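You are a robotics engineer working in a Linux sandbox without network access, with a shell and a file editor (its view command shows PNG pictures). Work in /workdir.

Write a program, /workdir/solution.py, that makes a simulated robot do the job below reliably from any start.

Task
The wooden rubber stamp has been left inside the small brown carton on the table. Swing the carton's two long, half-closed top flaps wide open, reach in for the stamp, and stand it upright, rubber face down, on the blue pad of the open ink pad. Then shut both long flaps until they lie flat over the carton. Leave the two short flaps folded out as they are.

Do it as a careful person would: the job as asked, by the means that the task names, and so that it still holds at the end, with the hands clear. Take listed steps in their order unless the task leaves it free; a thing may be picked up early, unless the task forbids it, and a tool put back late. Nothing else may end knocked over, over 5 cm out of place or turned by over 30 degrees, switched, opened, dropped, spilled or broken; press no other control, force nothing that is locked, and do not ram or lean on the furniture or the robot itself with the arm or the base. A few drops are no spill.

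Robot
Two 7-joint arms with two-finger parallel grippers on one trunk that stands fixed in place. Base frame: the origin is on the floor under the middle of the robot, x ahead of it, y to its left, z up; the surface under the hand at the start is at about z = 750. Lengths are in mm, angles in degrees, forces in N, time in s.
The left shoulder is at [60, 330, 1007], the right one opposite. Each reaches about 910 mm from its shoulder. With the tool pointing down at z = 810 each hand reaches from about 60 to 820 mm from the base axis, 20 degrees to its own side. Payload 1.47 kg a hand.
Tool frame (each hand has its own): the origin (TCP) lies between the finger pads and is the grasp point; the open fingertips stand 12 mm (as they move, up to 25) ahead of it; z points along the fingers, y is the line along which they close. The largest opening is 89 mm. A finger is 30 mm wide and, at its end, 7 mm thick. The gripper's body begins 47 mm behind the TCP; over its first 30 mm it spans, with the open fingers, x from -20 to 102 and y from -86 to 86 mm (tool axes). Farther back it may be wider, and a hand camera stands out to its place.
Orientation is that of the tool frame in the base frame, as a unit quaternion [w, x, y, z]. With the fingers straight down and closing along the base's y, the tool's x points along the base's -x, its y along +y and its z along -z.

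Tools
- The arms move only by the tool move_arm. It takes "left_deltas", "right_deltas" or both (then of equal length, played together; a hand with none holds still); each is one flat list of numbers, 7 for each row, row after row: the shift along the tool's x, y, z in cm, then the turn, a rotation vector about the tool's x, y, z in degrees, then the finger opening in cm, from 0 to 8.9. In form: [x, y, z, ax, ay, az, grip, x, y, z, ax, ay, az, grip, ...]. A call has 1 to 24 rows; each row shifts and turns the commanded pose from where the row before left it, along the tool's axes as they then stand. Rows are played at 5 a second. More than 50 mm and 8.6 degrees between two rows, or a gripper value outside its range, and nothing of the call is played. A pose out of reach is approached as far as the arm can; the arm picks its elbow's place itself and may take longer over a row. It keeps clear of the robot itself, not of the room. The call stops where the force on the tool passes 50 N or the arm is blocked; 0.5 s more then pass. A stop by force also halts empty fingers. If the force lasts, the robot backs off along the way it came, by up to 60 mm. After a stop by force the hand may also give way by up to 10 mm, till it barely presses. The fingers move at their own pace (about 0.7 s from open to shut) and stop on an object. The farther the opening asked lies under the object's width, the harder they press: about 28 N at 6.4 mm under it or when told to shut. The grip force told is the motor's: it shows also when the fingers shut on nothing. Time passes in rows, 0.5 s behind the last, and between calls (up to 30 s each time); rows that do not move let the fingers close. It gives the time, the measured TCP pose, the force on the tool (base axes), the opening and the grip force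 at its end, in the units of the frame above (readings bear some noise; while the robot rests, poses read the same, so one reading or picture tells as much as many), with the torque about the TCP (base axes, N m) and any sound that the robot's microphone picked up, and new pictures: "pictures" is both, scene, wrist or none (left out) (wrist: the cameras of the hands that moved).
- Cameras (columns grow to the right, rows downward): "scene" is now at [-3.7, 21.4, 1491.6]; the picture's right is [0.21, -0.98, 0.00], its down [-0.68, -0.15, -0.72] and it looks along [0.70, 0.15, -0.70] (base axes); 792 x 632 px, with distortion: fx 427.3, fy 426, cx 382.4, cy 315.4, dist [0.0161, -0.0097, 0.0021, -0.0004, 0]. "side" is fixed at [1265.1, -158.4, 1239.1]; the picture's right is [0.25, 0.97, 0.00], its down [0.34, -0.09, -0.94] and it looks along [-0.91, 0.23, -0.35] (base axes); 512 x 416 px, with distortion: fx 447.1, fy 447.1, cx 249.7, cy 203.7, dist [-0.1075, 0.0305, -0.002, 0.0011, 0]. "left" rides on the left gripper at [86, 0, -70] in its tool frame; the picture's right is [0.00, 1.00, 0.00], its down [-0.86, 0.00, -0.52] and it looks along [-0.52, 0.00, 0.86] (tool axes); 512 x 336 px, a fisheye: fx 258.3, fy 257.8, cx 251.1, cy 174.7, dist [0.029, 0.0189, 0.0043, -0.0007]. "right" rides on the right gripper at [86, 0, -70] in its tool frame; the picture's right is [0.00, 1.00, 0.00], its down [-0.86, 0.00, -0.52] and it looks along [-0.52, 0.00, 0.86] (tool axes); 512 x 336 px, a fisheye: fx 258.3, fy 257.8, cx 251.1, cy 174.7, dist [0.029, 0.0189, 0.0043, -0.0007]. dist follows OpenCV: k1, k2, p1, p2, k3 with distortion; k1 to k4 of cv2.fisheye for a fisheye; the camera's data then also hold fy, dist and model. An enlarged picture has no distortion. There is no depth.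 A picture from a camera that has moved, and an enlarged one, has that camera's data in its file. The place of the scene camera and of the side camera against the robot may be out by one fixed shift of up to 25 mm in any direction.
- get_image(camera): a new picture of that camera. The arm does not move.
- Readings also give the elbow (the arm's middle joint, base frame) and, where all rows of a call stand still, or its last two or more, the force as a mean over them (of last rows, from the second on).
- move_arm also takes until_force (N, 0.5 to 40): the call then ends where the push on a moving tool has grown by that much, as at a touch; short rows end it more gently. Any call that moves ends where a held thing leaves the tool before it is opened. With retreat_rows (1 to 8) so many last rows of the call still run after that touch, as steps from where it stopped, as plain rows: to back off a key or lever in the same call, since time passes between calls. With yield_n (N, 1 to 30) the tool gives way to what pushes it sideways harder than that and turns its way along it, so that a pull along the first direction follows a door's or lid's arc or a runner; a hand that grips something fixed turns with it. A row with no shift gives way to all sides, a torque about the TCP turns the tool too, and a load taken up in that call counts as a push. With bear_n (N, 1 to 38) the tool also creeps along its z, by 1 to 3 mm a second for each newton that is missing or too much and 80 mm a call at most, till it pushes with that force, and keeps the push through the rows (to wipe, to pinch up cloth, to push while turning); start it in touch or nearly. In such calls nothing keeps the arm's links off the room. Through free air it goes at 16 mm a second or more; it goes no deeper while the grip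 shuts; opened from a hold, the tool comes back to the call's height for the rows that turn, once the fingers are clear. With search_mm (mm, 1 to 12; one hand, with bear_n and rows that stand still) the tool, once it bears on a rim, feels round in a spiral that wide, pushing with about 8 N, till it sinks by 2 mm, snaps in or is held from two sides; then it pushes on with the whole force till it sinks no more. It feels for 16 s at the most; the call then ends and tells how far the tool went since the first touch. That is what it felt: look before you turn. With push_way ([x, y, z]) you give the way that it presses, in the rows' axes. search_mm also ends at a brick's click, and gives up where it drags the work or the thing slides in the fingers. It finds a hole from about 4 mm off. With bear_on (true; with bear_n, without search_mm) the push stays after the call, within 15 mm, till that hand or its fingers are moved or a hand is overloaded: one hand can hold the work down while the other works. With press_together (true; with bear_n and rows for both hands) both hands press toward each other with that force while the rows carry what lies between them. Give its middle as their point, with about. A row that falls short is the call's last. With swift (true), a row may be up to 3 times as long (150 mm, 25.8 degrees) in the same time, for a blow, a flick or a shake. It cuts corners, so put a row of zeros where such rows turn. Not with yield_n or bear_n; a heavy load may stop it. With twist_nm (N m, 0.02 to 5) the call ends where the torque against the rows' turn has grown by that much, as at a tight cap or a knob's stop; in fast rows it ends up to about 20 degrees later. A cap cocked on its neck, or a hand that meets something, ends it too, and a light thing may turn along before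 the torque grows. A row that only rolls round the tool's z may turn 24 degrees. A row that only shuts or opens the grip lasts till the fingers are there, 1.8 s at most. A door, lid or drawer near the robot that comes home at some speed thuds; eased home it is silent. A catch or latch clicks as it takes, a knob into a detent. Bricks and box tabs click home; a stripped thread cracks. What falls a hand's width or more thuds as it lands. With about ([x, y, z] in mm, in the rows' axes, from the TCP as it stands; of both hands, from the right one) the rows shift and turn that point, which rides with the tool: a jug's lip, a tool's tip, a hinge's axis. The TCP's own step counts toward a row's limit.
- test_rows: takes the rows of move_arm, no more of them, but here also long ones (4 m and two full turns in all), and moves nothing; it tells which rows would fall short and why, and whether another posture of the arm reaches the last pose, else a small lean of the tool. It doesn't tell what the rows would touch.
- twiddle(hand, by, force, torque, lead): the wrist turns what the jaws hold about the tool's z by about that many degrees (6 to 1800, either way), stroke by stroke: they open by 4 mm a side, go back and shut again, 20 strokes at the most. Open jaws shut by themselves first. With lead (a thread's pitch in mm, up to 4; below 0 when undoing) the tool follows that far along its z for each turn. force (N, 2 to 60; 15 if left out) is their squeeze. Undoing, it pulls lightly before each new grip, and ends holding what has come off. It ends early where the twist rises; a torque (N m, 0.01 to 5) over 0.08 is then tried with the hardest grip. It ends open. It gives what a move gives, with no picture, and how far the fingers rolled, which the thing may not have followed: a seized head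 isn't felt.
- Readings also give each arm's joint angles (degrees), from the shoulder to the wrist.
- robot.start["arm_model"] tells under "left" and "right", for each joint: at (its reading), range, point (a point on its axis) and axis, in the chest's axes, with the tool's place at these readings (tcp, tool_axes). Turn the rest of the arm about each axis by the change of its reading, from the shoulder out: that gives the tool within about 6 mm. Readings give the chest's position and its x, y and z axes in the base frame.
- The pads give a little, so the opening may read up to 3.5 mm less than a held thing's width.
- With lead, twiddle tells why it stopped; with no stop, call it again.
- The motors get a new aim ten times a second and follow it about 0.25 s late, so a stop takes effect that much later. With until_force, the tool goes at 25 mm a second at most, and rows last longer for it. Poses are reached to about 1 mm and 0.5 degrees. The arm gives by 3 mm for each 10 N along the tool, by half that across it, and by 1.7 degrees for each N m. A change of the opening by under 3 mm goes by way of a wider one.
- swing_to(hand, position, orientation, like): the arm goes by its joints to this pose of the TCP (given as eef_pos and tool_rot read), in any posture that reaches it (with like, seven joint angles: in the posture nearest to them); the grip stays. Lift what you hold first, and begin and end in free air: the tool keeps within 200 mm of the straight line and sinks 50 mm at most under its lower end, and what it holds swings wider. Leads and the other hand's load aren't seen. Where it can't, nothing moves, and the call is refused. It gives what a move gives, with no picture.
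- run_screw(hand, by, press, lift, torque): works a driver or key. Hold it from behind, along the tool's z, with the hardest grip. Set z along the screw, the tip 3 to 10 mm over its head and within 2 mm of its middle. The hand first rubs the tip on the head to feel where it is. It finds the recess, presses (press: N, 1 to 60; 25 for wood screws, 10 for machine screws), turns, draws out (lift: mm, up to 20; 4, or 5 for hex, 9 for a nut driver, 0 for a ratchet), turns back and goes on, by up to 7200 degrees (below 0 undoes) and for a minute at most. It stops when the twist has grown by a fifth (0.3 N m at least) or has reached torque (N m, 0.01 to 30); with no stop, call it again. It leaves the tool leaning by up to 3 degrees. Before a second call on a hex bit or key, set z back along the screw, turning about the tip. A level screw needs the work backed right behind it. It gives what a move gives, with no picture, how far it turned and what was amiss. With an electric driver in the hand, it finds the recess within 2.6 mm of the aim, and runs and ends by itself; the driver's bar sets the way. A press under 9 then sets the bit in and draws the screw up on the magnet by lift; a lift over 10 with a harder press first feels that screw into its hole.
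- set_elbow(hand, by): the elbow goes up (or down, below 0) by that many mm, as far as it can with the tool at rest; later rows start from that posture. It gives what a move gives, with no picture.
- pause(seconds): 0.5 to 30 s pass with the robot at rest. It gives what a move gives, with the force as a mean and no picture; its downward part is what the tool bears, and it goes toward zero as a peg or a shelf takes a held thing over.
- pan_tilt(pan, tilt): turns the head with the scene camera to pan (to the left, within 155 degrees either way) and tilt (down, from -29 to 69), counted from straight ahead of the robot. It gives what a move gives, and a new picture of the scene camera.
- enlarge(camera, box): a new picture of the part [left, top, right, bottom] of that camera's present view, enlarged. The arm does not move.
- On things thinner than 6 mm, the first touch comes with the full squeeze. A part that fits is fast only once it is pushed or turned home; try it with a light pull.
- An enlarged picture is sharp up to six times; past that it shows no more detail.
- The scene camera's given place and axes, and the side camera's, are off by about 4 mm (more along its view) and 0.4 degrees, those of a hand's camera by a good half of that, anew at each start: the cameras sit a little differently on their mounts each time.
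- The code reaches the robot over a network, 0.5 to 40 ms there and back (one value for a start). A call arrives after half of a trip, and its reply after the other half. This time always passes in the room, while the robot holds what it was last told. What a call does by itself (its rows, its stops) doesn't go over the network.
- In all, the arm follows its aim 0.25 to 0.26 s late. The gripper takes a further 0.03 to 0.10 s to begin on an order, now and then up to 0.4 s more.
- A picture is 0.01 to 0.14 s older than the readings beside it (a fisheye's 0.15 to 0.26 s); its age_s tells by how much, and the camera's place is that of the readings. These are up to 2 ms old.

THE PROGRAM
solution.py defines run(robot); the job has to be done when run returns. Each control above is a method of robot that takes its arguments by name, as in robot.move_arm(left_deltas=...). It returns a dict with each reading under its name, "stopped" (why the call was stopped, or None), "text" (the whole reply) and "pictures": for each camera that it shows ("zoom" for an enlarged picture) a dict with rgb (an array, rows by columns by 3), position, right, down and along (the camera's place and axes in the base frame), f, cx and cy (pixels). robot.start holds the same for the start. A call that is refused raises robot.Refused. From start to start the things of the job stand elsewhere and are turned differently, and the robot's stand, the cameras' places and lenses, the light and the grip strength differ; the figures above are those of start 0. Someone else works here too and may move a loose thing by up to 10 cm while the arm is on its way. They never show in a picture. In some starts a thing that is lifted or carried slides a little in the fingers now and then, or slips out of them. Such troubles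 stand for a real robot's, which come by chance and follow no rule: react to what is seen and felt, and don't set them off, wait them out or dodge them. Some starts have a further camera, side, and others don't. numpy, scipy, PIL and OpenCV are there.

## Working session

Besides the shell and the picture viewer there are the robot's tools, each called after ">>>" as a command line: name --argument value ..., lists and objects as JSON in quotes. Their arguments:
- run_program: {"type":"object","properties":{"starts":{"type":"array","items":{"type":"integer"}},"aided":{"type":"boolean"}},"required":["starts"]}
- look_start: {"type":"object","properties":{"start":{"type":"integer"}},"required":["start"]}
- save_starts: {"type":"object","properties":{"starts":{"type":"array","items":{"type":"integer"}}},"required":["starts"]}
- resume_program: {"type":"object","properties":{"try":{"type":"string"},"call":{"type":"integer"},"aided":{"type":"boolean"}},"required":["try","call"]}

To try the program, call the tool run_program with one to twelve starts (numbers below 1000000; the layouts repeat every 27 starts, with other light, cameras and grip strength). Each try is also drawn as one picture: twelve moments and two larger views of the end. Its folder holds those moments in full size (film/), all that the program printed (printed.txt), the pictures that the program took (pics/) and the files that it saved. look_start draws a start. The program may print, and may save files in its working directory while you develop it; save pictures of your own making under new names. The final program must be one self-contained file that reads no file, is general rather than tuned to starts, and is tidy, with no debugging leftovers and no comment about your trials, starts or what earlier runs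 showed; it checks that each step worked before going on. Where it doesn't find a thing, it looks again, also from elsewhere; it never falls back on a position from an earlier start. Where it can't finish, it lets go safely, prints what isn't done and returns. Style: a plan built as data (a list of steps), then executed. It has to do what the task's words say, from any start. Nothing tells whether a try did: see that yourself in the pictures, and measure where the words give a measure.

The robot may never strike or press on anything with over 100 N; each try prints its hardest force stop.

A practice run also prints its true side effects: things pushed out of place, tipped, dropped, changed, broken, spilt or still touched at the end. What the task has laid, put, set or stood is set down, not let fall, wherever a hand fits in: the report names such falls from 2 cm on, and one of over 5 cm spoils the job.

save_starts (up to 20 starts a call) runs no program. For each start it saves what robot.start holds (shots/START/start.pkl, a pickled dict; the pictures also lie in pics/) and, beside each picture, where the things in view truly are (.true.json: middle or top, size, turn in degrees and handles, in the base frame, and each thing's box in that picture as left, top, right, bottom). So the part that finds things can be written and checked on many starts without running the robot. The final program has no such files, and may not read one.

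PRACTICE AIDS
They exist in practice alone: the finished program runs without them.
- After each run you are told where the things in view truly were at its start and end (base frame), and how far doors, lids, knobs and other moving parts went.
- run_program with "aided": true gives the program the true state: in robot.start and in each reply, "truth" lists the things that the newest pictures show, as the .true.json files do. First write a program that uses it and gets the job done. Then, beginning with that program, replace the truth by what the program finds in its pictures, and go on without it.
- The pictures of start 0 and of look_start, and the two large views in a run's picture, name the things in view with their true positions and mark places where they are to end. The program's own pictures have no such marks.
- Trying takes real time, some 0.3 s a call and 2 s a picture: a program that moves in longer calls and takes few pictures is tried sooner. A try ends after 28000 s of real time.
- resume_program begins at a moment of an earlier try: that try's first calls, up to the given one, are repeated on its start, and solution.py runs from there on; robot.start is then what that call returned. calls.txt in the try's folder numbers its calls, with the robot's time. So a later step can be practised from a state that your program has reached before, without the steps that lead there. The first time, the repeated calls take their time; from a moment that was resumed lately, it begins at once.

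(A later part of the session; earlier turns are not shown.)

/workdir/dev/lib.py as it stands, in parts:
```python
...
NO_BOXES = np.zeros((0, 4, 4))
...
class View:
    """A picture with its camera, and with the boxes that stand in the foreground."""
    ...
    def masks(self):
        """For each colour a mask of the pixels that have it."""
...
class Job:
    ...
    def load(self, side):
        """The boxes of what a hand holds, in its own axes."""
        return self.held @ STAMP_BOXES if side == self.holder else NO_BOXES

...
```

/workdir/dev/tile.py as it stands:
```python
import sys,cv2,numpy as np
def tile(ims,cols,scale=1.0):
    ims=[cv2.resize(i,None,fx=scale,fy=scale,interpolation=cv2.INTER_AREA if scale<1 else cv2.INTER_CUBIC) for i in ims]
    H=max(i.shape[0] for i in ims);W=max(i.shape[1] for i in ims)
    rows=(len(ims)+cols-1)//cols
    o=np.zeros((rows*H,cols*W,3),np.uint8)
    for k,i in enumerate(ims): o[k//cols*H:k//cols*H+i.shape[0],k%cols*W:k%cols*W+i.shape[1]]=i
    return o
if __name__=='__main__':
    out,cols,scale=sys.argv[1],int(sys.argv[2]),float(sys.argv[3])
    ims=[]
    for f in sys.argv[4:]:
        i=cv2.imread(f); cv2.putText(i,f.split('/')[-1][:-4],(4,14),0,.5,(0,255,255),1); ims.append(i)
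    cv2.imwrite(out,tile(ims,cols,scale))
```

```bash
cd /workdir; export OMP_NUM_THREADS=1 OPENBLAS_NUM_THREADS=1; ls runs/027_start1087/pics | head -24 | tr '\n' ' '; cat > dev/t_stack.py <<'E'
from replay import *
import json
ims=[]
for f in sys.argv[1:]:
    j=json.load(open(f[:-4]+'.json')); rgb=cv2.imread(f)[...,::-1].copy()
    j=j.get('camera',j); p={**j,'rgb':rgb}
    v=View(p,NO_BOXES); im=rgb[...,::-1].copy(); m=im.copy(); m[v.masks['cloth']>0]=(0,255,0)
    ims+= [cv2.resize(x,(640,420)) for x in (im,m)]
cv2.imwrite('dev/t.png',tile(ims,2))
E
cat runs/027_start1087/pics/$(ls runs/027_start1087/pics | grep json | head -1) | head -c 600
```

```text
000_left.json 000_left.png 000_right.json 000_right.png 000_scene.json 000_scene.png 000_side.json 000_side.png 004_left.json 004_left.png 005_right.json 005_right.png 010_left.json 010_left.png 011_right.json 011_right.png 015_zoom.json 015_zoom.png 016_left.json 016_left.png 019_left.json 019_left.png 020_right.json 020_right.png {"position": [298.1, 75.5, 1234.1], "right": [-0.0002, 1.0, -0.0011], "down": [0.8556, 0.0008, 0.5175], "along": [0.5175, -0.0009, -0.8556], "f": 258.3, "cx": 251.1, "cy": 174.7, "fy": 257.8, "dist": [0.029, 0.0189, 0.0043, -0.0007], "model": "fisheye", "age_s": 0.214}
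```

```bash
ps aux | grep -E "mock|python" | head; cd /workdir; ls dev; wc -l dev/src/*; tail -3 /tmp/mk/plain.txt; grep -c . /tmp/mk/move.txt; grep -v " ok" /tmp/mk/move.txt | head -20
```

```text
agent    16818  0.0  0.0   4320  2692 ?        S    04:39   0:00 grep -E mock|python
aid.py
build.py
cand0.pkl
cand1.pkl
col.py
digest.py
e1.py
e10.py
e11.py
e2.py
e3.py
e4.py
e5.py
e6.py
e7.py
e8.py
e9.py
ed.py
explib.py
geo.py
inject.py
kin.py
lg.sh
lib.py
lib_old.py
m0.png
m1.png
m2.png
mkset.py
mock.py
mont.py
rep.py
replay.py
set.pkl
src
src_025
summ.py
t.png
t2.png
t_c.py
t_cand.py
t_dbg.py
t_dim.py
t_disc.py
t_drag.py
t_ev.py
t_ev2.py
t_feas.py
t_feas2.py
t_find.py
t_fit.py
t_flap.py
t_h2.py
t_held.py
t_lie.py
t_lie2.py
t_map.py
t_mem.py
t_neg.py
t_one.py
t_pad.py
t_padmove.py
t_plan.py
t_prof.py
t_push.py
t_q.py
t_rad.py
t_routes.py
t_scan.py
t_scan2.py
t_show.py
t_stack.py
t_start.py
t_track.py
t_var.py
tile.py
  276 dev/src/1_shapes.py
  538 dev/src/2_vision.py
  296 dev/src/3_planning.py
  177 dev/src/4_robot.py
  492 dev/src/5_steps.py
 1779 total
plain 183 L21 ok 154 45s 
plain 184 L22 ok 147 22s 
plain 185 L23 ok 167 25s 
57
move 304 L7 FAIL 248 123s (54 shove pad); 75:the ink pad isn't seen where it was; 104:force hand-stack; 248:stand the stamp on the ink pad; shut both long flaps; leave the stamp standing on the ink pad.
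move 312 L15 FAIL 255 183s (47 shove stamp); 69:force hand-knob; 255:stand the stamp on the ink pad; shut both long flaps; leave the stamp standing on the ink pad.
move 344 L20 FAIL 300 129s (56 shove carton); 73:the carton has moved; 111:force hand-stack; 300:stand the stamp on the ink pad; shut both long flaps; leave the stamp standing on the ink pad.
move 350 L26 FAIL 268 187s (73 shove stamp); 74:the stamp isn't seen where it was; 85:force hand-knob; 268:stand the stamp on the ink pad; shut both long flaps; leave the stamp standing on the ink pad.
```

```bash
cd /workdir; cat dev/src/1_shapes.py dev/src/2_vision.py
```

```text
"""Open the carton, stand its rubber stamp on the ink pad, and shut the carton again.

Lengths are in mm and angles in degrees. A pose is a 4 x 4 matrix in the base frame. A box is
the 4 x 4 matrix that maps the cube [-1, 1]^3 onto it. The plan is the list PLAN at the end.
"""
from contextlib import contextmanager, suppress
from dataclasses import dataclass, replace
from functools import cached_property, partial
from itertools import chain, dropwhile, product
from operator import itemgetter
from typing import Callable

import cv2
import numpy as np
from scipy import ndimage
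from scipy.spatial.transform import Rotation


class Snag(Exception):
    """An attempt went wrong in a way that a fresh look and another attempt may mend."""


# ---------------------------------------------------------------------------------------------
# Geometry

def grid(*ranges):
    """All combinations of one value from each range, one to a row."""
    return np.array(list(product(*ranges)), float)


UP = np.array([0.0, 0.0, 1.0])
CORNERS = grid((-1, 1), (-1, 1), (-1, 1))
NO_BOXES = np.zeros((0, 4, 4))


def spin(axis, angle):
    """The poses that are turned by the given angles about a coordinate axis."""
    angle = np.radians(np.asarray(angle, float))
    i, j = {"x": (1, 2), "y": (2, 0), "z": (0, 1)}[axis]
    poses = np.tile(np.eye(4), angle.shape + (1, 1))
    poses[..., i, i] = poses[..., j, j] = np.cos(angle)
    poses[..., j, i] = np.sin(angle)
    poses[..., i, j] = -np.sin(angle)
    return poses


def shift(x, y, z):
    """The poses that are shifted by the given lengths."""
    offset = np.stack(np.broadcast_arrays(x, y, z), -1)
    poses = np.tile(np.eye(4), offset.shape[:-1] + (1, 1))
    poses[..., :3, 3] = offset
    return poses


def place_of(poses):
    return poses[..., :3, 3]


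def moved(poses, offset):
    """The poses shifted along the base axes."""
    return shift(*np.moveaxis(np.asarray(offset, float), -1, 0)) @ poses


def carry(poses, points):
    """The points (n, 3), given in each of the poses' own axes, in the base frame."""
    return points @ np.swapaxes(poses[..., :3, :3], -1, -2) + poses[..., None, :3, 3]


def within(frame, points, half):
    """Which points lie over the rectangle with these half sizes in the frame's x and y."""
    return (np.abs(carry(np.linalg.inv(frame), points)[..., :2]) < half).all(-1)


def unit(vectors):
    return vectors / np.maximum(np.linalg.norm(vectors, axis=-1, keepdims=True), 1e-9)


def heading_of(vectors):
    return np.degrees(np.arctan2(vectors[..., 1], vectors[..., 0]))


def wrap(angle, period=360.0):
    return (angle + period / 2) % period - period / 2


def difference(a, b):
    """The shift (base axes) and the turn (a's axes) that lead from pose a to pose b."""
    turn = Rotation.from_matrix(a[:3, :3].T @ b[:3, :3]).as_rotvec(degrees=True)
    return place_of(b) - place_of(a), turn


def differ(a, b, length, angle):
    """Whether two poses lie farther apart than that length or that angle."""
    offset, turn = difference(a, b)
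    return np.linalg.norm(offset) > length or np.linalg.norm(turn) > angle


def subdivide(path, stride, twist):
    """The poses along a path, after its first, no more than stride and twist apart."""
    poses = []
    for a, b in zip(path, path[1:]):
        offset, turn = difference(a, b)
        count = max(1, int(np.ceil(max(np.linalg.norm(offset) / stride,
                                       np.linalg.norm(turn) / twist))))
        for share in np.arange(1, count + 1) / count:
            pose = moved(a, offset * share)
            pose[:3, :3] = a[:3, :3] @ Rotation.from_rotvec(turn * share, degrees=True).as_matrix()
            poses.append(pose)
    return np.array(poses)


def box(xs, ys, zs):
    """The box with these limits along the three axes."""
    limits = np.array([xs, ys, zs], float)
    return shift(*limits.mean(1)) @ np.diag([*np.ptp(limits, axis=1) / 2, 1.0])


def separation(a, b, sweeps=0.0):
    """How far the boxes a, as they move by the sweeps, stay from the boxes b; below 0 on overlap."""
    half_way = np.broadcast_to(sweeps / 2, place_of(a).shape)
    edges = np.concatenate([a[:, :3, :3], b[:, :3, :3], half_way[..., None]], 2)
    directions, (first, second) = unit(np.swapaxes(edges, 1, 2)), np.triu_indices(7, 1)
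    normals = np.cross(directions[:, first], directions[:, second])
    normals = unit(np.where(np.linalg.norm(normals, axis=-1, keepdims=True) < 1e-3, UP, normals))
    between = np.abs(normals @ (place_of(a) + half_way - place_of(b))[..., None])[..., 0]
    return (between - np.abs(normals @ edges).sum(-1)).max(1)


# ---------------------------------------------------------------------------------------------
# The shapes of the things and of the hand

TABLE = 750.0
LEFT, RIGHT = 1, -1
HANDS = {LEFT: "left", RIGHT: "right"}

CARTON_LENGTH, CARTON_WIDTH, CARTON_HEIGHT, CARD = 250.0, 180.0, 130.0, 4.0
FLAP_DEPTH, SHORT_FLAP_DEPTH, FLAP_LIMIT = 88.0, 80.0, 170.0
CARTON_HALF = np.array([CARTON_LENGTH, CARTON_WIDTH]) / 2
RIM = TABLE + CARTON_HEIGHT
LONG_FLAP = box((-CARTON_LENGTH / 2, CARTON_LENGTH / 2), (-FLAP_DEPTH, 0), (0, CARD))
# Where the long flaps, and all four flaps, stand in the list of a carton's boxes.
FLAP_INDEX = {LEFT: -2, RIGHT: -1}
ALL_FLAPS = [-2, -1, 3, 6]

# The stamp's own axes: the origin in the middle of the rubber face, x along it, z up the handle.
STAMP_BLOCK = box((-30.5, 30.5), (-14.5, 14.5), (4, 17.5))
STAMP_FACE = box((-28.5, 28.5), (-12.5, 12.5), (0, 4))
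KNOB_HEIGHT, KNOB_RADIUS, KNOB_TAPER = 56.0, 15.5, 0.39
NECK_HEIGHT, NECK_RADIUS = 34.0, 7.8
STAMP_BOXES = np.array([STAMP_BLOCK, STAMP_FACE, box((-14, 14), (-14, 14), (17, 71))])
POSTURES = {
    "upright": np.eye(4),
    "on its side": shift(0, 0, 15) @ spin("x", 89),
    "on its end": shift(0, 0, 35.8) @ spin("y", 112),
}

# The ink pad's own axes: the origin in the middle of the blue top, x along it.
PAD_HALF = np.array([50.0, 31.0])
PAD_TOP = TABLE + 14.0
PAD_CASE = box((-55, 55), (-36, 36), (TABLE - PAD_TOP, 0))


def knob_of(stamp):
    return place_of(stamp @ shift(0, 0, KNOB_HEIGHT))


def middle_of(stamp):
    return place_of(stamp @ shift(0, 0, 30))


def hinge_frame(side):
    """A long flap's hinge in the carton's axes, with x along it and y pointing outward."""
    return spin("z", 90 - 90 * side) @ shift(0, CARTON_WIDTH / 2, CARTON_HEIGHT)


def carton_body():
    """The floor, the walls and the folded-out short flaps in the carton's axes."""
    u, v = CARTON_LENGTH / 2, CARTON_WIDTH / 2
    long_wall = box((-u, u), (v - CARD, v), (0, CARTON_HEIGHT))
    short_wall = box((u - CARD, u), (-v, v), (0, CARTON_HEIGHT - 5))
    short_flap = (shift(u, 0, CARTON_HEIGHT - 5) @ spin("y", FLAP_LIMIT)
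                  @ box((-SHORT_FLAP_DEPTH, 0), (CARD - v, v - CARD), (0, CARD)))
    half = np.array([long_wall, short_wall, short_flap])
    return np.array([box((-u, u), (-v, v), (0, CARD)), *half, *spin("z", 180) @ half])


CARTON_BODY = carton_body()


def carton_frames(values):
    """The axes of body, left flap and right flap, for rows of x, y, yaw and the flaps' angles."""
    x, y, yaw, left, right = np.moveaxis(np.asarray(values, float), -1, 0)
    frame = shift(x, y, TABLE) @ spin("z", yaw)
    return frame, *(frame @ hinge_frame(side) @ spin("x", -angle)
                    for side, angle in ((LEFT, left), (RIGHT, right)))


def carton_boxes(values):
    """The boxes of the body, followed by those of the left and the right flap."""
    frame, *flaps = carton_frames(values)
    body = frame[..., None, :, :] @ CARTON_BODY
    return np.concatenate([body, np.stack(flaps, -3) @ LONG_FLAP], -3)


@dataclass(frozen=True)
class Carton:
    """Where the carton stands, and how far its long flaps are open (0 is shut)."""
    x: float
    y: float
    yaw: float
    left: float
    right: float

    @property
    def values(self):
        return np.array([self.x, self.y, self.yaw, self.left, self.right])

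    @property
    def frame(self):
        return shift(self.x, self.y, TABLE) @ spin("z", self.yaw)

    @property
    def boxes(self):
        return carton_boxes(self.values)

    @property
    def grounds(self):
        """The floor and the open flaps, as rectangles (frame, half sizes) that can bear a thing."""
        grounds = [(self.frame @ shift(0, 0, CARD), CARTON_HALF)]
        for slab in self.boxes[ALL_FLAPS]:
            half = np.linalg.norm(slab[:3, :3], axis=0)
            underside = slab @ np.diag([*1 / half, 1]) @ spin("x", 180) @ shift(0, 0, half[2])
            if underside[2, 2] > 0.9:
                grounds.append((underside, half[:2] + KNOB_RADIUS))
        return grounds

    def angle(self, side):
        return getattr(self, HANDS[side])

    def with_angle(self, side, angle):
        return replace(self, **{HANDS[side]: angle})

    def flap_frame(self, side, angle):
        """Axes in which the flap lies along -y from its hinge, with z out of its outer face."""
        return self.frame @ hinge_frame(side) @ spin("x", -angle)


# The hand's largest opening, and how many of its boxes are the pads and the fingers.
WIDEST, FINGER_BOXES = 89.0, 4


def hand_boxes(opening):
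    """The hand in the tool's axes: pads and fingers first, then linkage, body, camera, wrist."""
    def at_opening(values):
        return np.interp(opening, (0, 35, 55, WIDEST), values)

    inner, tip = opening / 2, at_opening((25, 25, 22.5, 12))
    knuckle_y, knuckle_z = at_opening((52, 68, 76, 87)), at_opening((-38, -47, -54, -68))
    halves = [box((-16, 16), (inner, inner + 7), (tip - 41, tip)),
              box((-11, 11), (inner + 6, inner + 14), (tip - 41, tip - 10)),
              box((-14, 14), (inner, (inner + 16 + knuckle_y) / 2), (-60, tip - 42)),
              box((-8, 8), (inner, knuckle_y), (-95, (tip - 46 + knuckle_z) / 2))]
    return np.array([*(spin("z", turn) @ half for half in halves for turn in (0, 180)),
                     box((-23, 30), (-53, 53), (-85, -47)),
                     box((-39, 39), (-53, 53), (-160, -85)),
                     box((-57, -33), (-14, 14), (-121, -82)),
                     box((30, 85), (-7, 7), (-130, -88)),
                     box((72, 111), (-15, 15), (-101, -66)),
                     box((-48, 48), (-48, 48), (-295, -160))])


def tool_turn(heading, tilt):
    """The tool leaning from straight down toward a heading; above 0 the camera is on top."""
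    return spin("z", heading) @ spin("y", -np.asarray(tilt, float)) @ spin("x", 180)


# ---------------------------------------------------------------------------------------------
# Vision: colours tell roughly where a thing is, and its edges tell exactly

# Each colour's hue, how far it may stray from that, and its least strength.
COLOURS = {"cloth": (5, 27, 0.22), "brown": (-60, 28, 0.22), "blue": (122, 38, 0.28)}
WORK_AREA = ((250.0, 1000.0), (-700.0, 700.0))
# How like a stamp something must look to be worth a second look, and to need none.
LIKELY, CERTAIN = 0.23, 0.35


def edge_strokes(boxes, spacing):
    """Short strokes along the edges of boxes; each two rows are the ends of one stroke."""
    strokes = []
    for shape, axis in product(boxes, range(3)):
        count = int(2 * np.linalg.norm(shape[:3, axis]) / spacing)
        ends = [(2 * (k + end) / count - 1, a, b)
                for a, b, k, end in product((-1, 1), (-1, 1), range(count), (0.45, 0.55))]
        strokes.append(carry(shape, np.roll(np.reshape(ends, (-1, 3)), axis, 1)))
    return np.concatenate(strokes)


def in_sight(eye, points, boxes):
    """Which points (..., n, 3) are not hidden from the eye by the boxes (..., m, 4, 4)."""
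    into = np.linalg.inv(boxes).astype(np.float32)
    rays = np.swapaxes(points - eye, -1, -2).astype(np.float32)
    pace = 1 / (into[..., :3, :3] @ rays[..., None, :, :] + 1e-7)
    middle = -(into @ np.float32([*eye, 1]))[..., :3, None] * pace
    enter, leave = (middle - np.abs(pace)).max(-2), (middle + np.abs(pace)).min(-2)
    inside = leave.clip(0, 1) - enter.clip(0, 1)
    return inside.max(-2, initial=0) * np.linalg.norm(rays, axis=-2) < 1.0


def lattice(xs, ys, step):
    """The points of a grid in the plane z = 0, as an array of columns, rows and coordinates."""
    x, y = np.meshgrid(np.arange(xs[0], xs[1] + 1e-6, step), np.arange(ys[0], ys[1] + 1e-6, step),
                       indexing="ij")
    return np.stack([x, y, np.zeros_like(x)], -1)


def square_round(middle, reach):
    """The limits in x and in y of the square within reach of a point."""
    return np.add.outer(middle, (-reach, reach))


def climb(score, values, steps):
    """Tries all steps up and down from the values, and goes on while the score rises."""
    moves = grid(*[(0, -step, step) if step else (0,) for step in steps])
    for _ in range(8):
        best = score(values + moves).argmax()
        if best == 0:
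            break
        values = values + moves[best]
    return values


def peaks(scores, count, spacing):
    """The indices of the highest local maxima of a map."""
    tops = np.argwhere((scores == ndimage.maximum_filter(scores, 2 * spacing + 1)) & (scores > 0))
    return [tuple(top) for top in tops[np.argsort(-scores[tuple(tops.T)])[:count]]]


class View:
    """A picture with its camera, and with the boxes that stand in the foreground."""

    def __init__(self, picture, foreground):
        self.picture, self.foreground, self.edge_maps = picture, foreground, {}
        self.size = np.array(picture["rgb"].shape[1::-1])
        self.pose = shift(*picture["position"])
        self.pose[:3, :3] = np.column_stack([picture[axis] for axis in ("right", "down", "along")])
        self.eye = place_of(self.pose)

    def past(self, boxes):
        """The same view with more boxes in the foreground."""
        return View(self.picture, np.concatenate([self.foreground, boxes]))

    def project(self, points):
        """The pixels of points; far outside the picture for those that the lens can't show."""
        x, y, z = np.moveaxis((points - self.eye) @ self.pose[:3, :3], -1, 0)
        lens = self.picture
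        aside = np.sqrt(x * x + y * y) + 1e-9
        if lens.get("model") == "fisheye":
            angle = np.arctan2(aside, z)
            bent = angle * np.polyval([*lens["dist"][::-1], 1], angle ** 2) / aside
            a, b, shown = x * bent, y * bent, angle < 1.4
        else:
            a, b, shown = x / z.clip(1e-3), y / z.clip(1e-3), aside < 1.8 * z
            if "dist" in lens:
                k1, k2, p1, p2, k3 = lens["dist"]
                square = (a * a + b * b).clip(0, 4)
                bent = np.polyval([k3, k2, k1, 1], square) + 2 * (p1 * b + p2 * a)
                a, b = a * bent + p2 * square, b * bent + p1 * square
        pixels = np.stack([lens["f"] * a + lens["cx"],
                           lens.get("fy", lens["f"]) * b + lens["cy"]], -1)
        return np.where(shown[..., None], pixels, -1e4)

    def scale_at(self, point):
        """The pixels for each mm of a thing at that point."""
< truncated lines 374-516 >
...loth", face) + outside * view.shows("dark", face)
        scores += (((support.max(0) - 0.35) * seen).sum(-1)
                   - (amiss * in_sight(view.eye, face, screens)).sum(-1) / 2)
    return float(angles[scores.argmax()])


def spot_carton(views, carton, reach):
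    """Roughly where, within reach of its last place, a carton with such flaps is."""
    def cardness(points):
        card, cloth = (sum(view.shows(colour, points) for view in views)
                       for colour in ("brown", "cloth"))
        return (card - cloth) / np.maximum(card + cloth, 1)

    step, levels = 10.0, TABLE + np.array([10.0, 65.0, 125.0])
    ground = lattice(*square_round((carton.x, carton.y), reach + 250), step)
    maps = [cardness(ground + level * UP).astype(np.float32) for level in levels]
    patch = lattice((-250, 250), (-250, 250), step)
    outward = -np.cos(np.radians([carton.left, carton.right]))
    left, right = CARTON_WIDTH / 2 + FLAP_DEPTH * outward.clip(0)
    found = []
    for yaw in np.arange(-45, 46, 7.5) + carton.yaw:
        u, v, _ = np.moveaxis(carry(spin("z", -yaw), patch), -1, 0)
        along, across = np.abs(u) < CARTON_LENGTH / 2, np.abs(v) < CARTON_WIDTH / 2
        top = (across & (np.abs(u) < CARTON_LENGTH / 2 + SHORT_FLAP_DEPTH)
               | along & (-right < v) & (v < left))
        scores = 0
        for shape, level in zip((along & across, along & across, top), maps):
            rim = ndimage.binary_dilation(shape, iterations=4) & ~shape
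            template = (shape / shape.sum() - 0.5 * rim / rim.sum()).astype(np.float32)
            scores = scores + cv2.matchTemplate(level, template, cv2.TM_CCORR) / len(levels)
        cell = np.unravel_index(scores.argmax(), scores.shape)
        x, y = np.array(cell) * step - reach + (carton.x, carton.y)
        found.append((scores.max(), replace(carton, x=x, y=y, yaw=yaw)))
    score, carton = max(found, key=itemgetter(0))
    return carton if score > 0.5 else None


def fit_carton(views, carton, flaps):
    """The carton's exact place and the angles of the given flaps, or None if it isn't seen."""
    model, steps = CartonModel(), (1, 1, 0.4, 0, 0)

    def with_flaps(values):
        fitted = Carton(*values)
        for flap in flaps:
            fitted = fitted.with_angle(flap, scan_flap(views, fitted, flap))
        return fitted

    spotted = spot_carton(views, carton, 130)
    if spotted is None:
        return None
    leads = np.array([model.refine(views, lead.values, steps, (8, 4, 2))
                      for lead in (carton, spotted)])
    carton = with_flaps(leads[model.quality(views, leads, 2).argmax()])
    carton = with_flaps(model.refine(views, carton.values, steps, (2, 1.2)))
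    return carton if model.quality(views, carton.values, 1.5) > 0.2 else None


class PadModel(Model):
    """The values are a shift and a turn on the table, from a pose."""
    STROKES = np.concatenate([edge_strokes([box(*np.outer(PAD_HALF, (-1, 1)), (0, 0))], 6),
                              edge_strokes([PAD_CASE], 8)])
    AREA = lattice((-68, 68), (-50, 50), 4).reshape(-1, 3)
    BEYOND = (np.abs(AREA[:, :2]) - PAD_HALF).max(1)

    def __init__(self, pad):
        self.pad = pad

    def pose(self, values):
        x, y, yaw = np.moveaxis(values, -1, 0)
        return self.pad @ shift(x, y, 0) @ spin("z", yaw)

    def boxes(self, values):
        return self.pose(values)[..., None, :, :] @ PAD_CASE

    def strokes(self, values, eye):
        return carry(self.pose(values), self.STROKES)

    def likeness(self, view, values):
        """How much a place looks like a blue rectangle of the pad's size with a dark rim."""
        pixels = view.project(carry(self.pose(values), self.AREA))
        seen, blue, dark = (view.sample(mask, pixels)
                            for mask in (view.unhidden, view.masks["blue"], view.masks["dark"]))

        def share(mask, zone):
            return mask[..., zone].sum(-1) / (seen[..., zone].sum(-1) + 0.1 * zone.sum())

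        return (share(blue, self.BEYOND < -2) - 2 * share(blue, self.BEYOND > 6)
                + 0.3 * share(dark * (1 - blue), np.abs(self.BEYOND - 3) < 2.5))


def spot_blobs(view, colour, area, level, size):
    """The middles of the most distinct patches of a colour and a size, at a level over an area."""
    step = 4.0
    ground = lattice(*area, step) + level * UP
    mask = view.shows(colour, ground).astype(np.float32)
    blobs = (ndimage.gaussian_filter(mask, 0.25 * size / step, mode="constant")
             - ndimage.gaussian_filter(mask, 0.7 * size / step, mode="constant"))
    return [ground[cell] for cell in peaks(blobs, 5, 8) if blobs[cell] > 0.1]


def spot_pad(views, area):
    """Roughly the pose of the ink pad in the area, or None if nothing there looks like it."""
    found = []
    for view in views:
        for middle in spot_blobs(view, "blue", area, PAD_TOP, 72):
            model = PadModel(shift(*middle))
            score = partial(model.likeness, view)
            trials = grid([0], [0], range(0, 180, 30))
            for values in trials[np.argsort(-score(trials))[:2]]:
                for steps in ((8, 8, 12), (3, 3, 4)):
                    values = climb(score, values, steps)
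                found.append((score(values), model.pose(values)))
    likeness, pad = max(found, key=itemgetter(0), default=(0, None))
    return pad if likeness > 0.6 else None


def fit_pad(view, pad):
    """The exact pose of the ink pad where it is thought to be, or None if it isn't seen there."""
    def score(trials):
        return model.likeness(view, trials) - ((trials / leeway) ** 2).sum(-1) / 50

    model, leeway = PadModel(pad), np.array([6.0, 6.0, 8.0])
    values = climb(score, np.zeros(3), (2, 2, 3))
    values = model.refine([view], values, (1, 1, 1.5), (1.5, 0.8), leeway=leeway)
    return model.pose(values) if model.likeness(view, values) > 0.65 else None


def handle_radius(height):
    """The radius of the largest ball in the stamp's handle at this height."""
    return np.maximum(KNOB_RADIUS - KNOB_TAPER * (KNOB_HEIGHT - height), NECK_RADIUS)


def handle_outline(stamps, eye):
    """Strokes along the outline that the handle shows: round the knob, then down both flanks."""
    knobs, axis = knob_of(stamps)[..., None, :], stamps[..., None, :3, 2]
    ray = unit(knobs - eye)
    aside = np.cross(ray, axis) + 1e-6
    shoulder = np.arccos((-KNOB_TAPER / np.linalg.norm(aside, axis=-1)).clip(-1))
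    round_knob = (np.arange(-15, 15).repeat(2) + np.tile((0.4, 0.6), 30)) / 15
    flank = np.tile(np.add.outer((53, 49, 45, 41, 37, 30, 26, 22), (0.5, -0.5)).ravel(), 2)
    heights = np.append(np.full(60, KNOB_HEIGHT), flank)
    angles = (np.append(round_knob, np.repeat((1, -1), 16))
              * np.where(heights > NECK_HEIGHT, shoulder, np.pi / 2))[..., None]
    spokes = np.cross(unit(aside), ray) * np.cos(angles) + unit(aside) * np.sin(angles)
    centres = knobs + axis * (heights - KNOB_HEIGHT)[:, None]
    return centres + spokes * handle_radius(heights)[:, None]


class StampModel(Model):
    """The values are a shift of the knob and turns about it, in the given axes, from a pose."""
    STROKES = edge_strokes([STAMP_BLOCK], 4.5)
    BALLS = np.array([KNOB_HEIGHT, 46, 37, 29, 22])

    def __init__(self, stamp, axes=np.eye(4)):
        self.axes = moved(axes, knob_of(stamp) - place_of(axes))
        self.local = np.linalg.inv(self.axes) @ stamp

    def pose(self, values):
        x, y, z, roll, pitch, yaw = np.moveaxis(values, -1, 0)
        return (self.axes @ shift(x, y, z) @ spin("x", roll) @ spin("y", pitch) @ spin("z", yaw)
                @ self.local)

    def boxes(self, values):
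        return self.pose(values)[..., None, :, :] @ STAMP_BOXES[:2]

    def strokes(self, values, eye):
        pose = self.pose(values)
        return np.concatenate([carry(pose, self.STROKES), handle_outline(pose, eye)], -2)

    def visible(self, view, values, screens):
        points = self.strokes(values, view.eye)[..., ::2, :]
        centres = carry(self.pose(values), np.outer(self.BALLS, UP))
        balls = centres[..., None, :, :] - points[..., None, :]
        back = unit(view.eye - points)[..., None, :]
        miss = balls - back * (balls * back).sum(-1, keepdims=True).clip(0)
        past_handle = (np.linalg.norm(miss, axis=-1) > handle_radius(self.BALLS) - 0.8).all(-1)
        return super().visible(view, values, screens) & past_handle

    def likeness(self, view, values, blur, screens):
        """How distinct the outlines of block and handle both are from what lies beside them."""
        strokes = self.strokes(values, view.eye)
        across = unit(np.cross(strokes[1::2] - strokes[::2], strokes[::2] - view.eye)).repeat(2, 0)
        support, seen = view.support(strokes + np.multiply.outer((0, -4, -3, 3, 4), across), blur)
        seen = seen[0] * self.visible(view, values, screens)
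        distinct = support[0] - 0.7 * support[1:].mean(0)
        parts = np.split(np.array([distinct * seen, seen]), [len(self.STROKES) // 2], 1)
        return np.sqrt(np.prod([max(part.sum(), 0) / (shown.sum() + 15) for part, shown in parts]))

    def settle(self, view, trials, blurs, screens):
        """The likeness and the pose after the best of the trials was fitted on its ground."""
        values = trials[self.quality([view], trials, 1.25 * blurs[0], screens).argmax()]
        values = self.refine([view], values, (1, 1, 0, 0, 0, 2), blurs, screens)
        return self.likeness(view, values, 0.75 * blurs[-1], screens), self.pose(values)


def roundness(view, knobs):
    """How well a knob's round outline shows at each place, but for the gap of its neck."""
    angles = np.radians(np.arange(0, 360, 10).repeat(2) + np.tile((-1, 1), 36))
    ray = unit(knobs - view.eye)[..., None, :]
    first = unit(np.cross(ray, (0.3, 0.9, 0.3)))
    spokes = first * np.cos(angles)[:, None] + np.cross(ray, first) * np.sin(angles)[:, None]
    support, seen = view.support(knobs[..., None, :] + KNOB_RADIUS * spokes, 1.1)
    return ndimage.uniform_filter1d(support * seen, 24, mode="wrap").max(-1)


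def find_stamp(view, near, reach, grounds, screens):
    """The likeness and the pose of what looks most like a resting stamp within reach of a point.

    The grounds are the rectangles (frame, half sizes) on which it may rest.
    """
    turns, found = grid(*[[0]] * 5, range(0, 360, 8)), []
    for (frame, half), posture in product(grounds, POSTURES.values()):
        middle = carry(np.linalg.inv(frame), near[None])[0, :2]
        area = np.clip(square_round(middle, reach).T, -half, half).T
        places = carry(frame, lattice(*area, 2.5) + knob_of(posture)[2] * UP)
        possible = in_sight(view.eye, places, screens) & (np.ptp(area, axis=1) > 0).all()
        possible &= view.sample(view.unhidden - view.masks["cloth"], view.project(places)) > 0.5
        for cover, size in grounds:
            if 0 < cover[2, 3] - frame[2, 3] < 30:
                possible &= ~within(cover, places, size)
        if not possible.any():
            continue
        scores = np.zeros(possible.shape)
        scores[possible] = roundness(view, places[possible])
        for cell in peaks(scores, 5, 3):
            stamp = frame @ posture
            model = StampModel(moved(stamp, places[cell] - knob_of(stamp)), frame)
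            found.append((*model.settle(view, turns, (1.2,), screens), frame))
    found.sort(key=itemgetter(0), reverse=True)
    fits = [StampModel(stamp, frame).settle(view, turns[:1], (0.9, 0.6), screens)
            for _, stamp, frame in found[:6]]
    return max(fits, key=itemgetter(0), default=(0, None))


def track_stamp(view, stamp, screens):
    """The exact pose of a stamp that rests at about this pose, maybe a little aslant, or None."""
    shifts = range(-8, 9, 2)
    for tilts in ([0], (-5, 0, 5)):
        trials = grid(shifts, shifts, [0], tilts, tilts, (-6, 0, 6))
        likeness, pose = StampModel(stamp).settle(view, trials, (0.9, 0.6), screens)
        if likeness > LIKELY:
            return pose
    return None


def fit_held_stamp(views, stamp, tool, screens):
    """The stamp's pose between the fingers, where it may have slid and turned, or None."""
    model = StampModel(stamp, tool)
    values = model.refine(views, np.zeros(6), (1, 0.5, 1, 1.5, 1.5, 1.5), (2.5, 1.4, 0.7),
                          screens, leeway=np.array([4, 5, 4, 3, 5, 4]))
    centred = values * (1, 0, 1, 1, 1, 1)
    return model.pose(centred) if model.quality(views, values, 0.7, screens) > 0.25 else None


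class HeightMap:
    """How high the other things on the table are at most; all is high until it has been seen."""
    STEP = 10.0
    LEVELS = TABLE + np.arange(0, 230, 10)
    GROUND = lattice(*WORK_AREA, STEP)

    def __init__(self):
        self.tops = np.full(self.GROUND.shape[:2], self.LEVELS[-1])
        self.bare = np.zeros(self.tops.shape, bool)

    def carve(self, views, carton, pad):
        """Counts as free all space through which the cloth shows in one of the views."""
        space = self.GROUND[:, :, None] + self.LEVELS[:, None] * UP
        free = np.max([view.shows("cloth", space) for view in views], 0) > 0.5
        free[..., -1] = True
        tops = self.LEVELS[free.argmax(-1)]
        self.bare = free[..., 0]
        table = np.zeros(tops.shape, np.uint8)
        cells = np.argwhere(ndimage.binary_opening(self.bare, iterations=2))[:, ::-1]
        cv2.fillConvexPoly(table, cv2.convexHull(cells.astype(np.int32)), 1)
        modelled = (within(carton.frame, self.GROUND, CARTON_HALF + (120, 50))
                    | within(pad, self.GROUND, PAD_HALF + (30, 100)) & (tops < TABLE + 120))
        tall = (table > 0) & ~modelled & (tops > TABLE + 45)
        self.tops = ndimage.grey_dilation(ndimage.grey_opening(np.where(tall, tops, TABLE), 3), 3)

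    def at(self, points):
        """The heights under the points."""
        cells = ((points[..., :2] - self.GROUND[0, 0, :2]) / self.STEP).round().astype(int)
        cells = cells.clip(0, np.array(self.tops.shape) - 1)
        return self.tops[cells[..., 0], cells[..., 1]]

    def free_spots(self, carton, pad):
        """Bare places with room all round: by the pad, in front, and on the carton's far side."""
        def distance_from(cells):
            return ndimage.distance_transform_edt(~cells) * self.STEP

        tall = (self.tops > TABLE) | within(carton.frame, self.GROUND, CARTON_HALF + FLAP_DEPTH)
        taken = ~self.bare | within(pad, self.GROUND, PAD_HALF + (20, 90))
        free = (distance_from(taken) >= 45) & (distance_from(tall) >= 50)
        free &= within(shift(580, 0, 0), self.GROUND, (200, 520))
        places, cramped = self.GROUND[free][:, :2], (140 - distance_from(tall)[free]).clip(0)
        aims = [(580, pad[1, 3]), (400, 0), (520, 2 * carton.y - pad[1, 3])] if free.any() else []
        return [places[(cramped + np.linalg.norm(places - aim, axis=-1) / 2).argmin()]
                for aim in aims]
```

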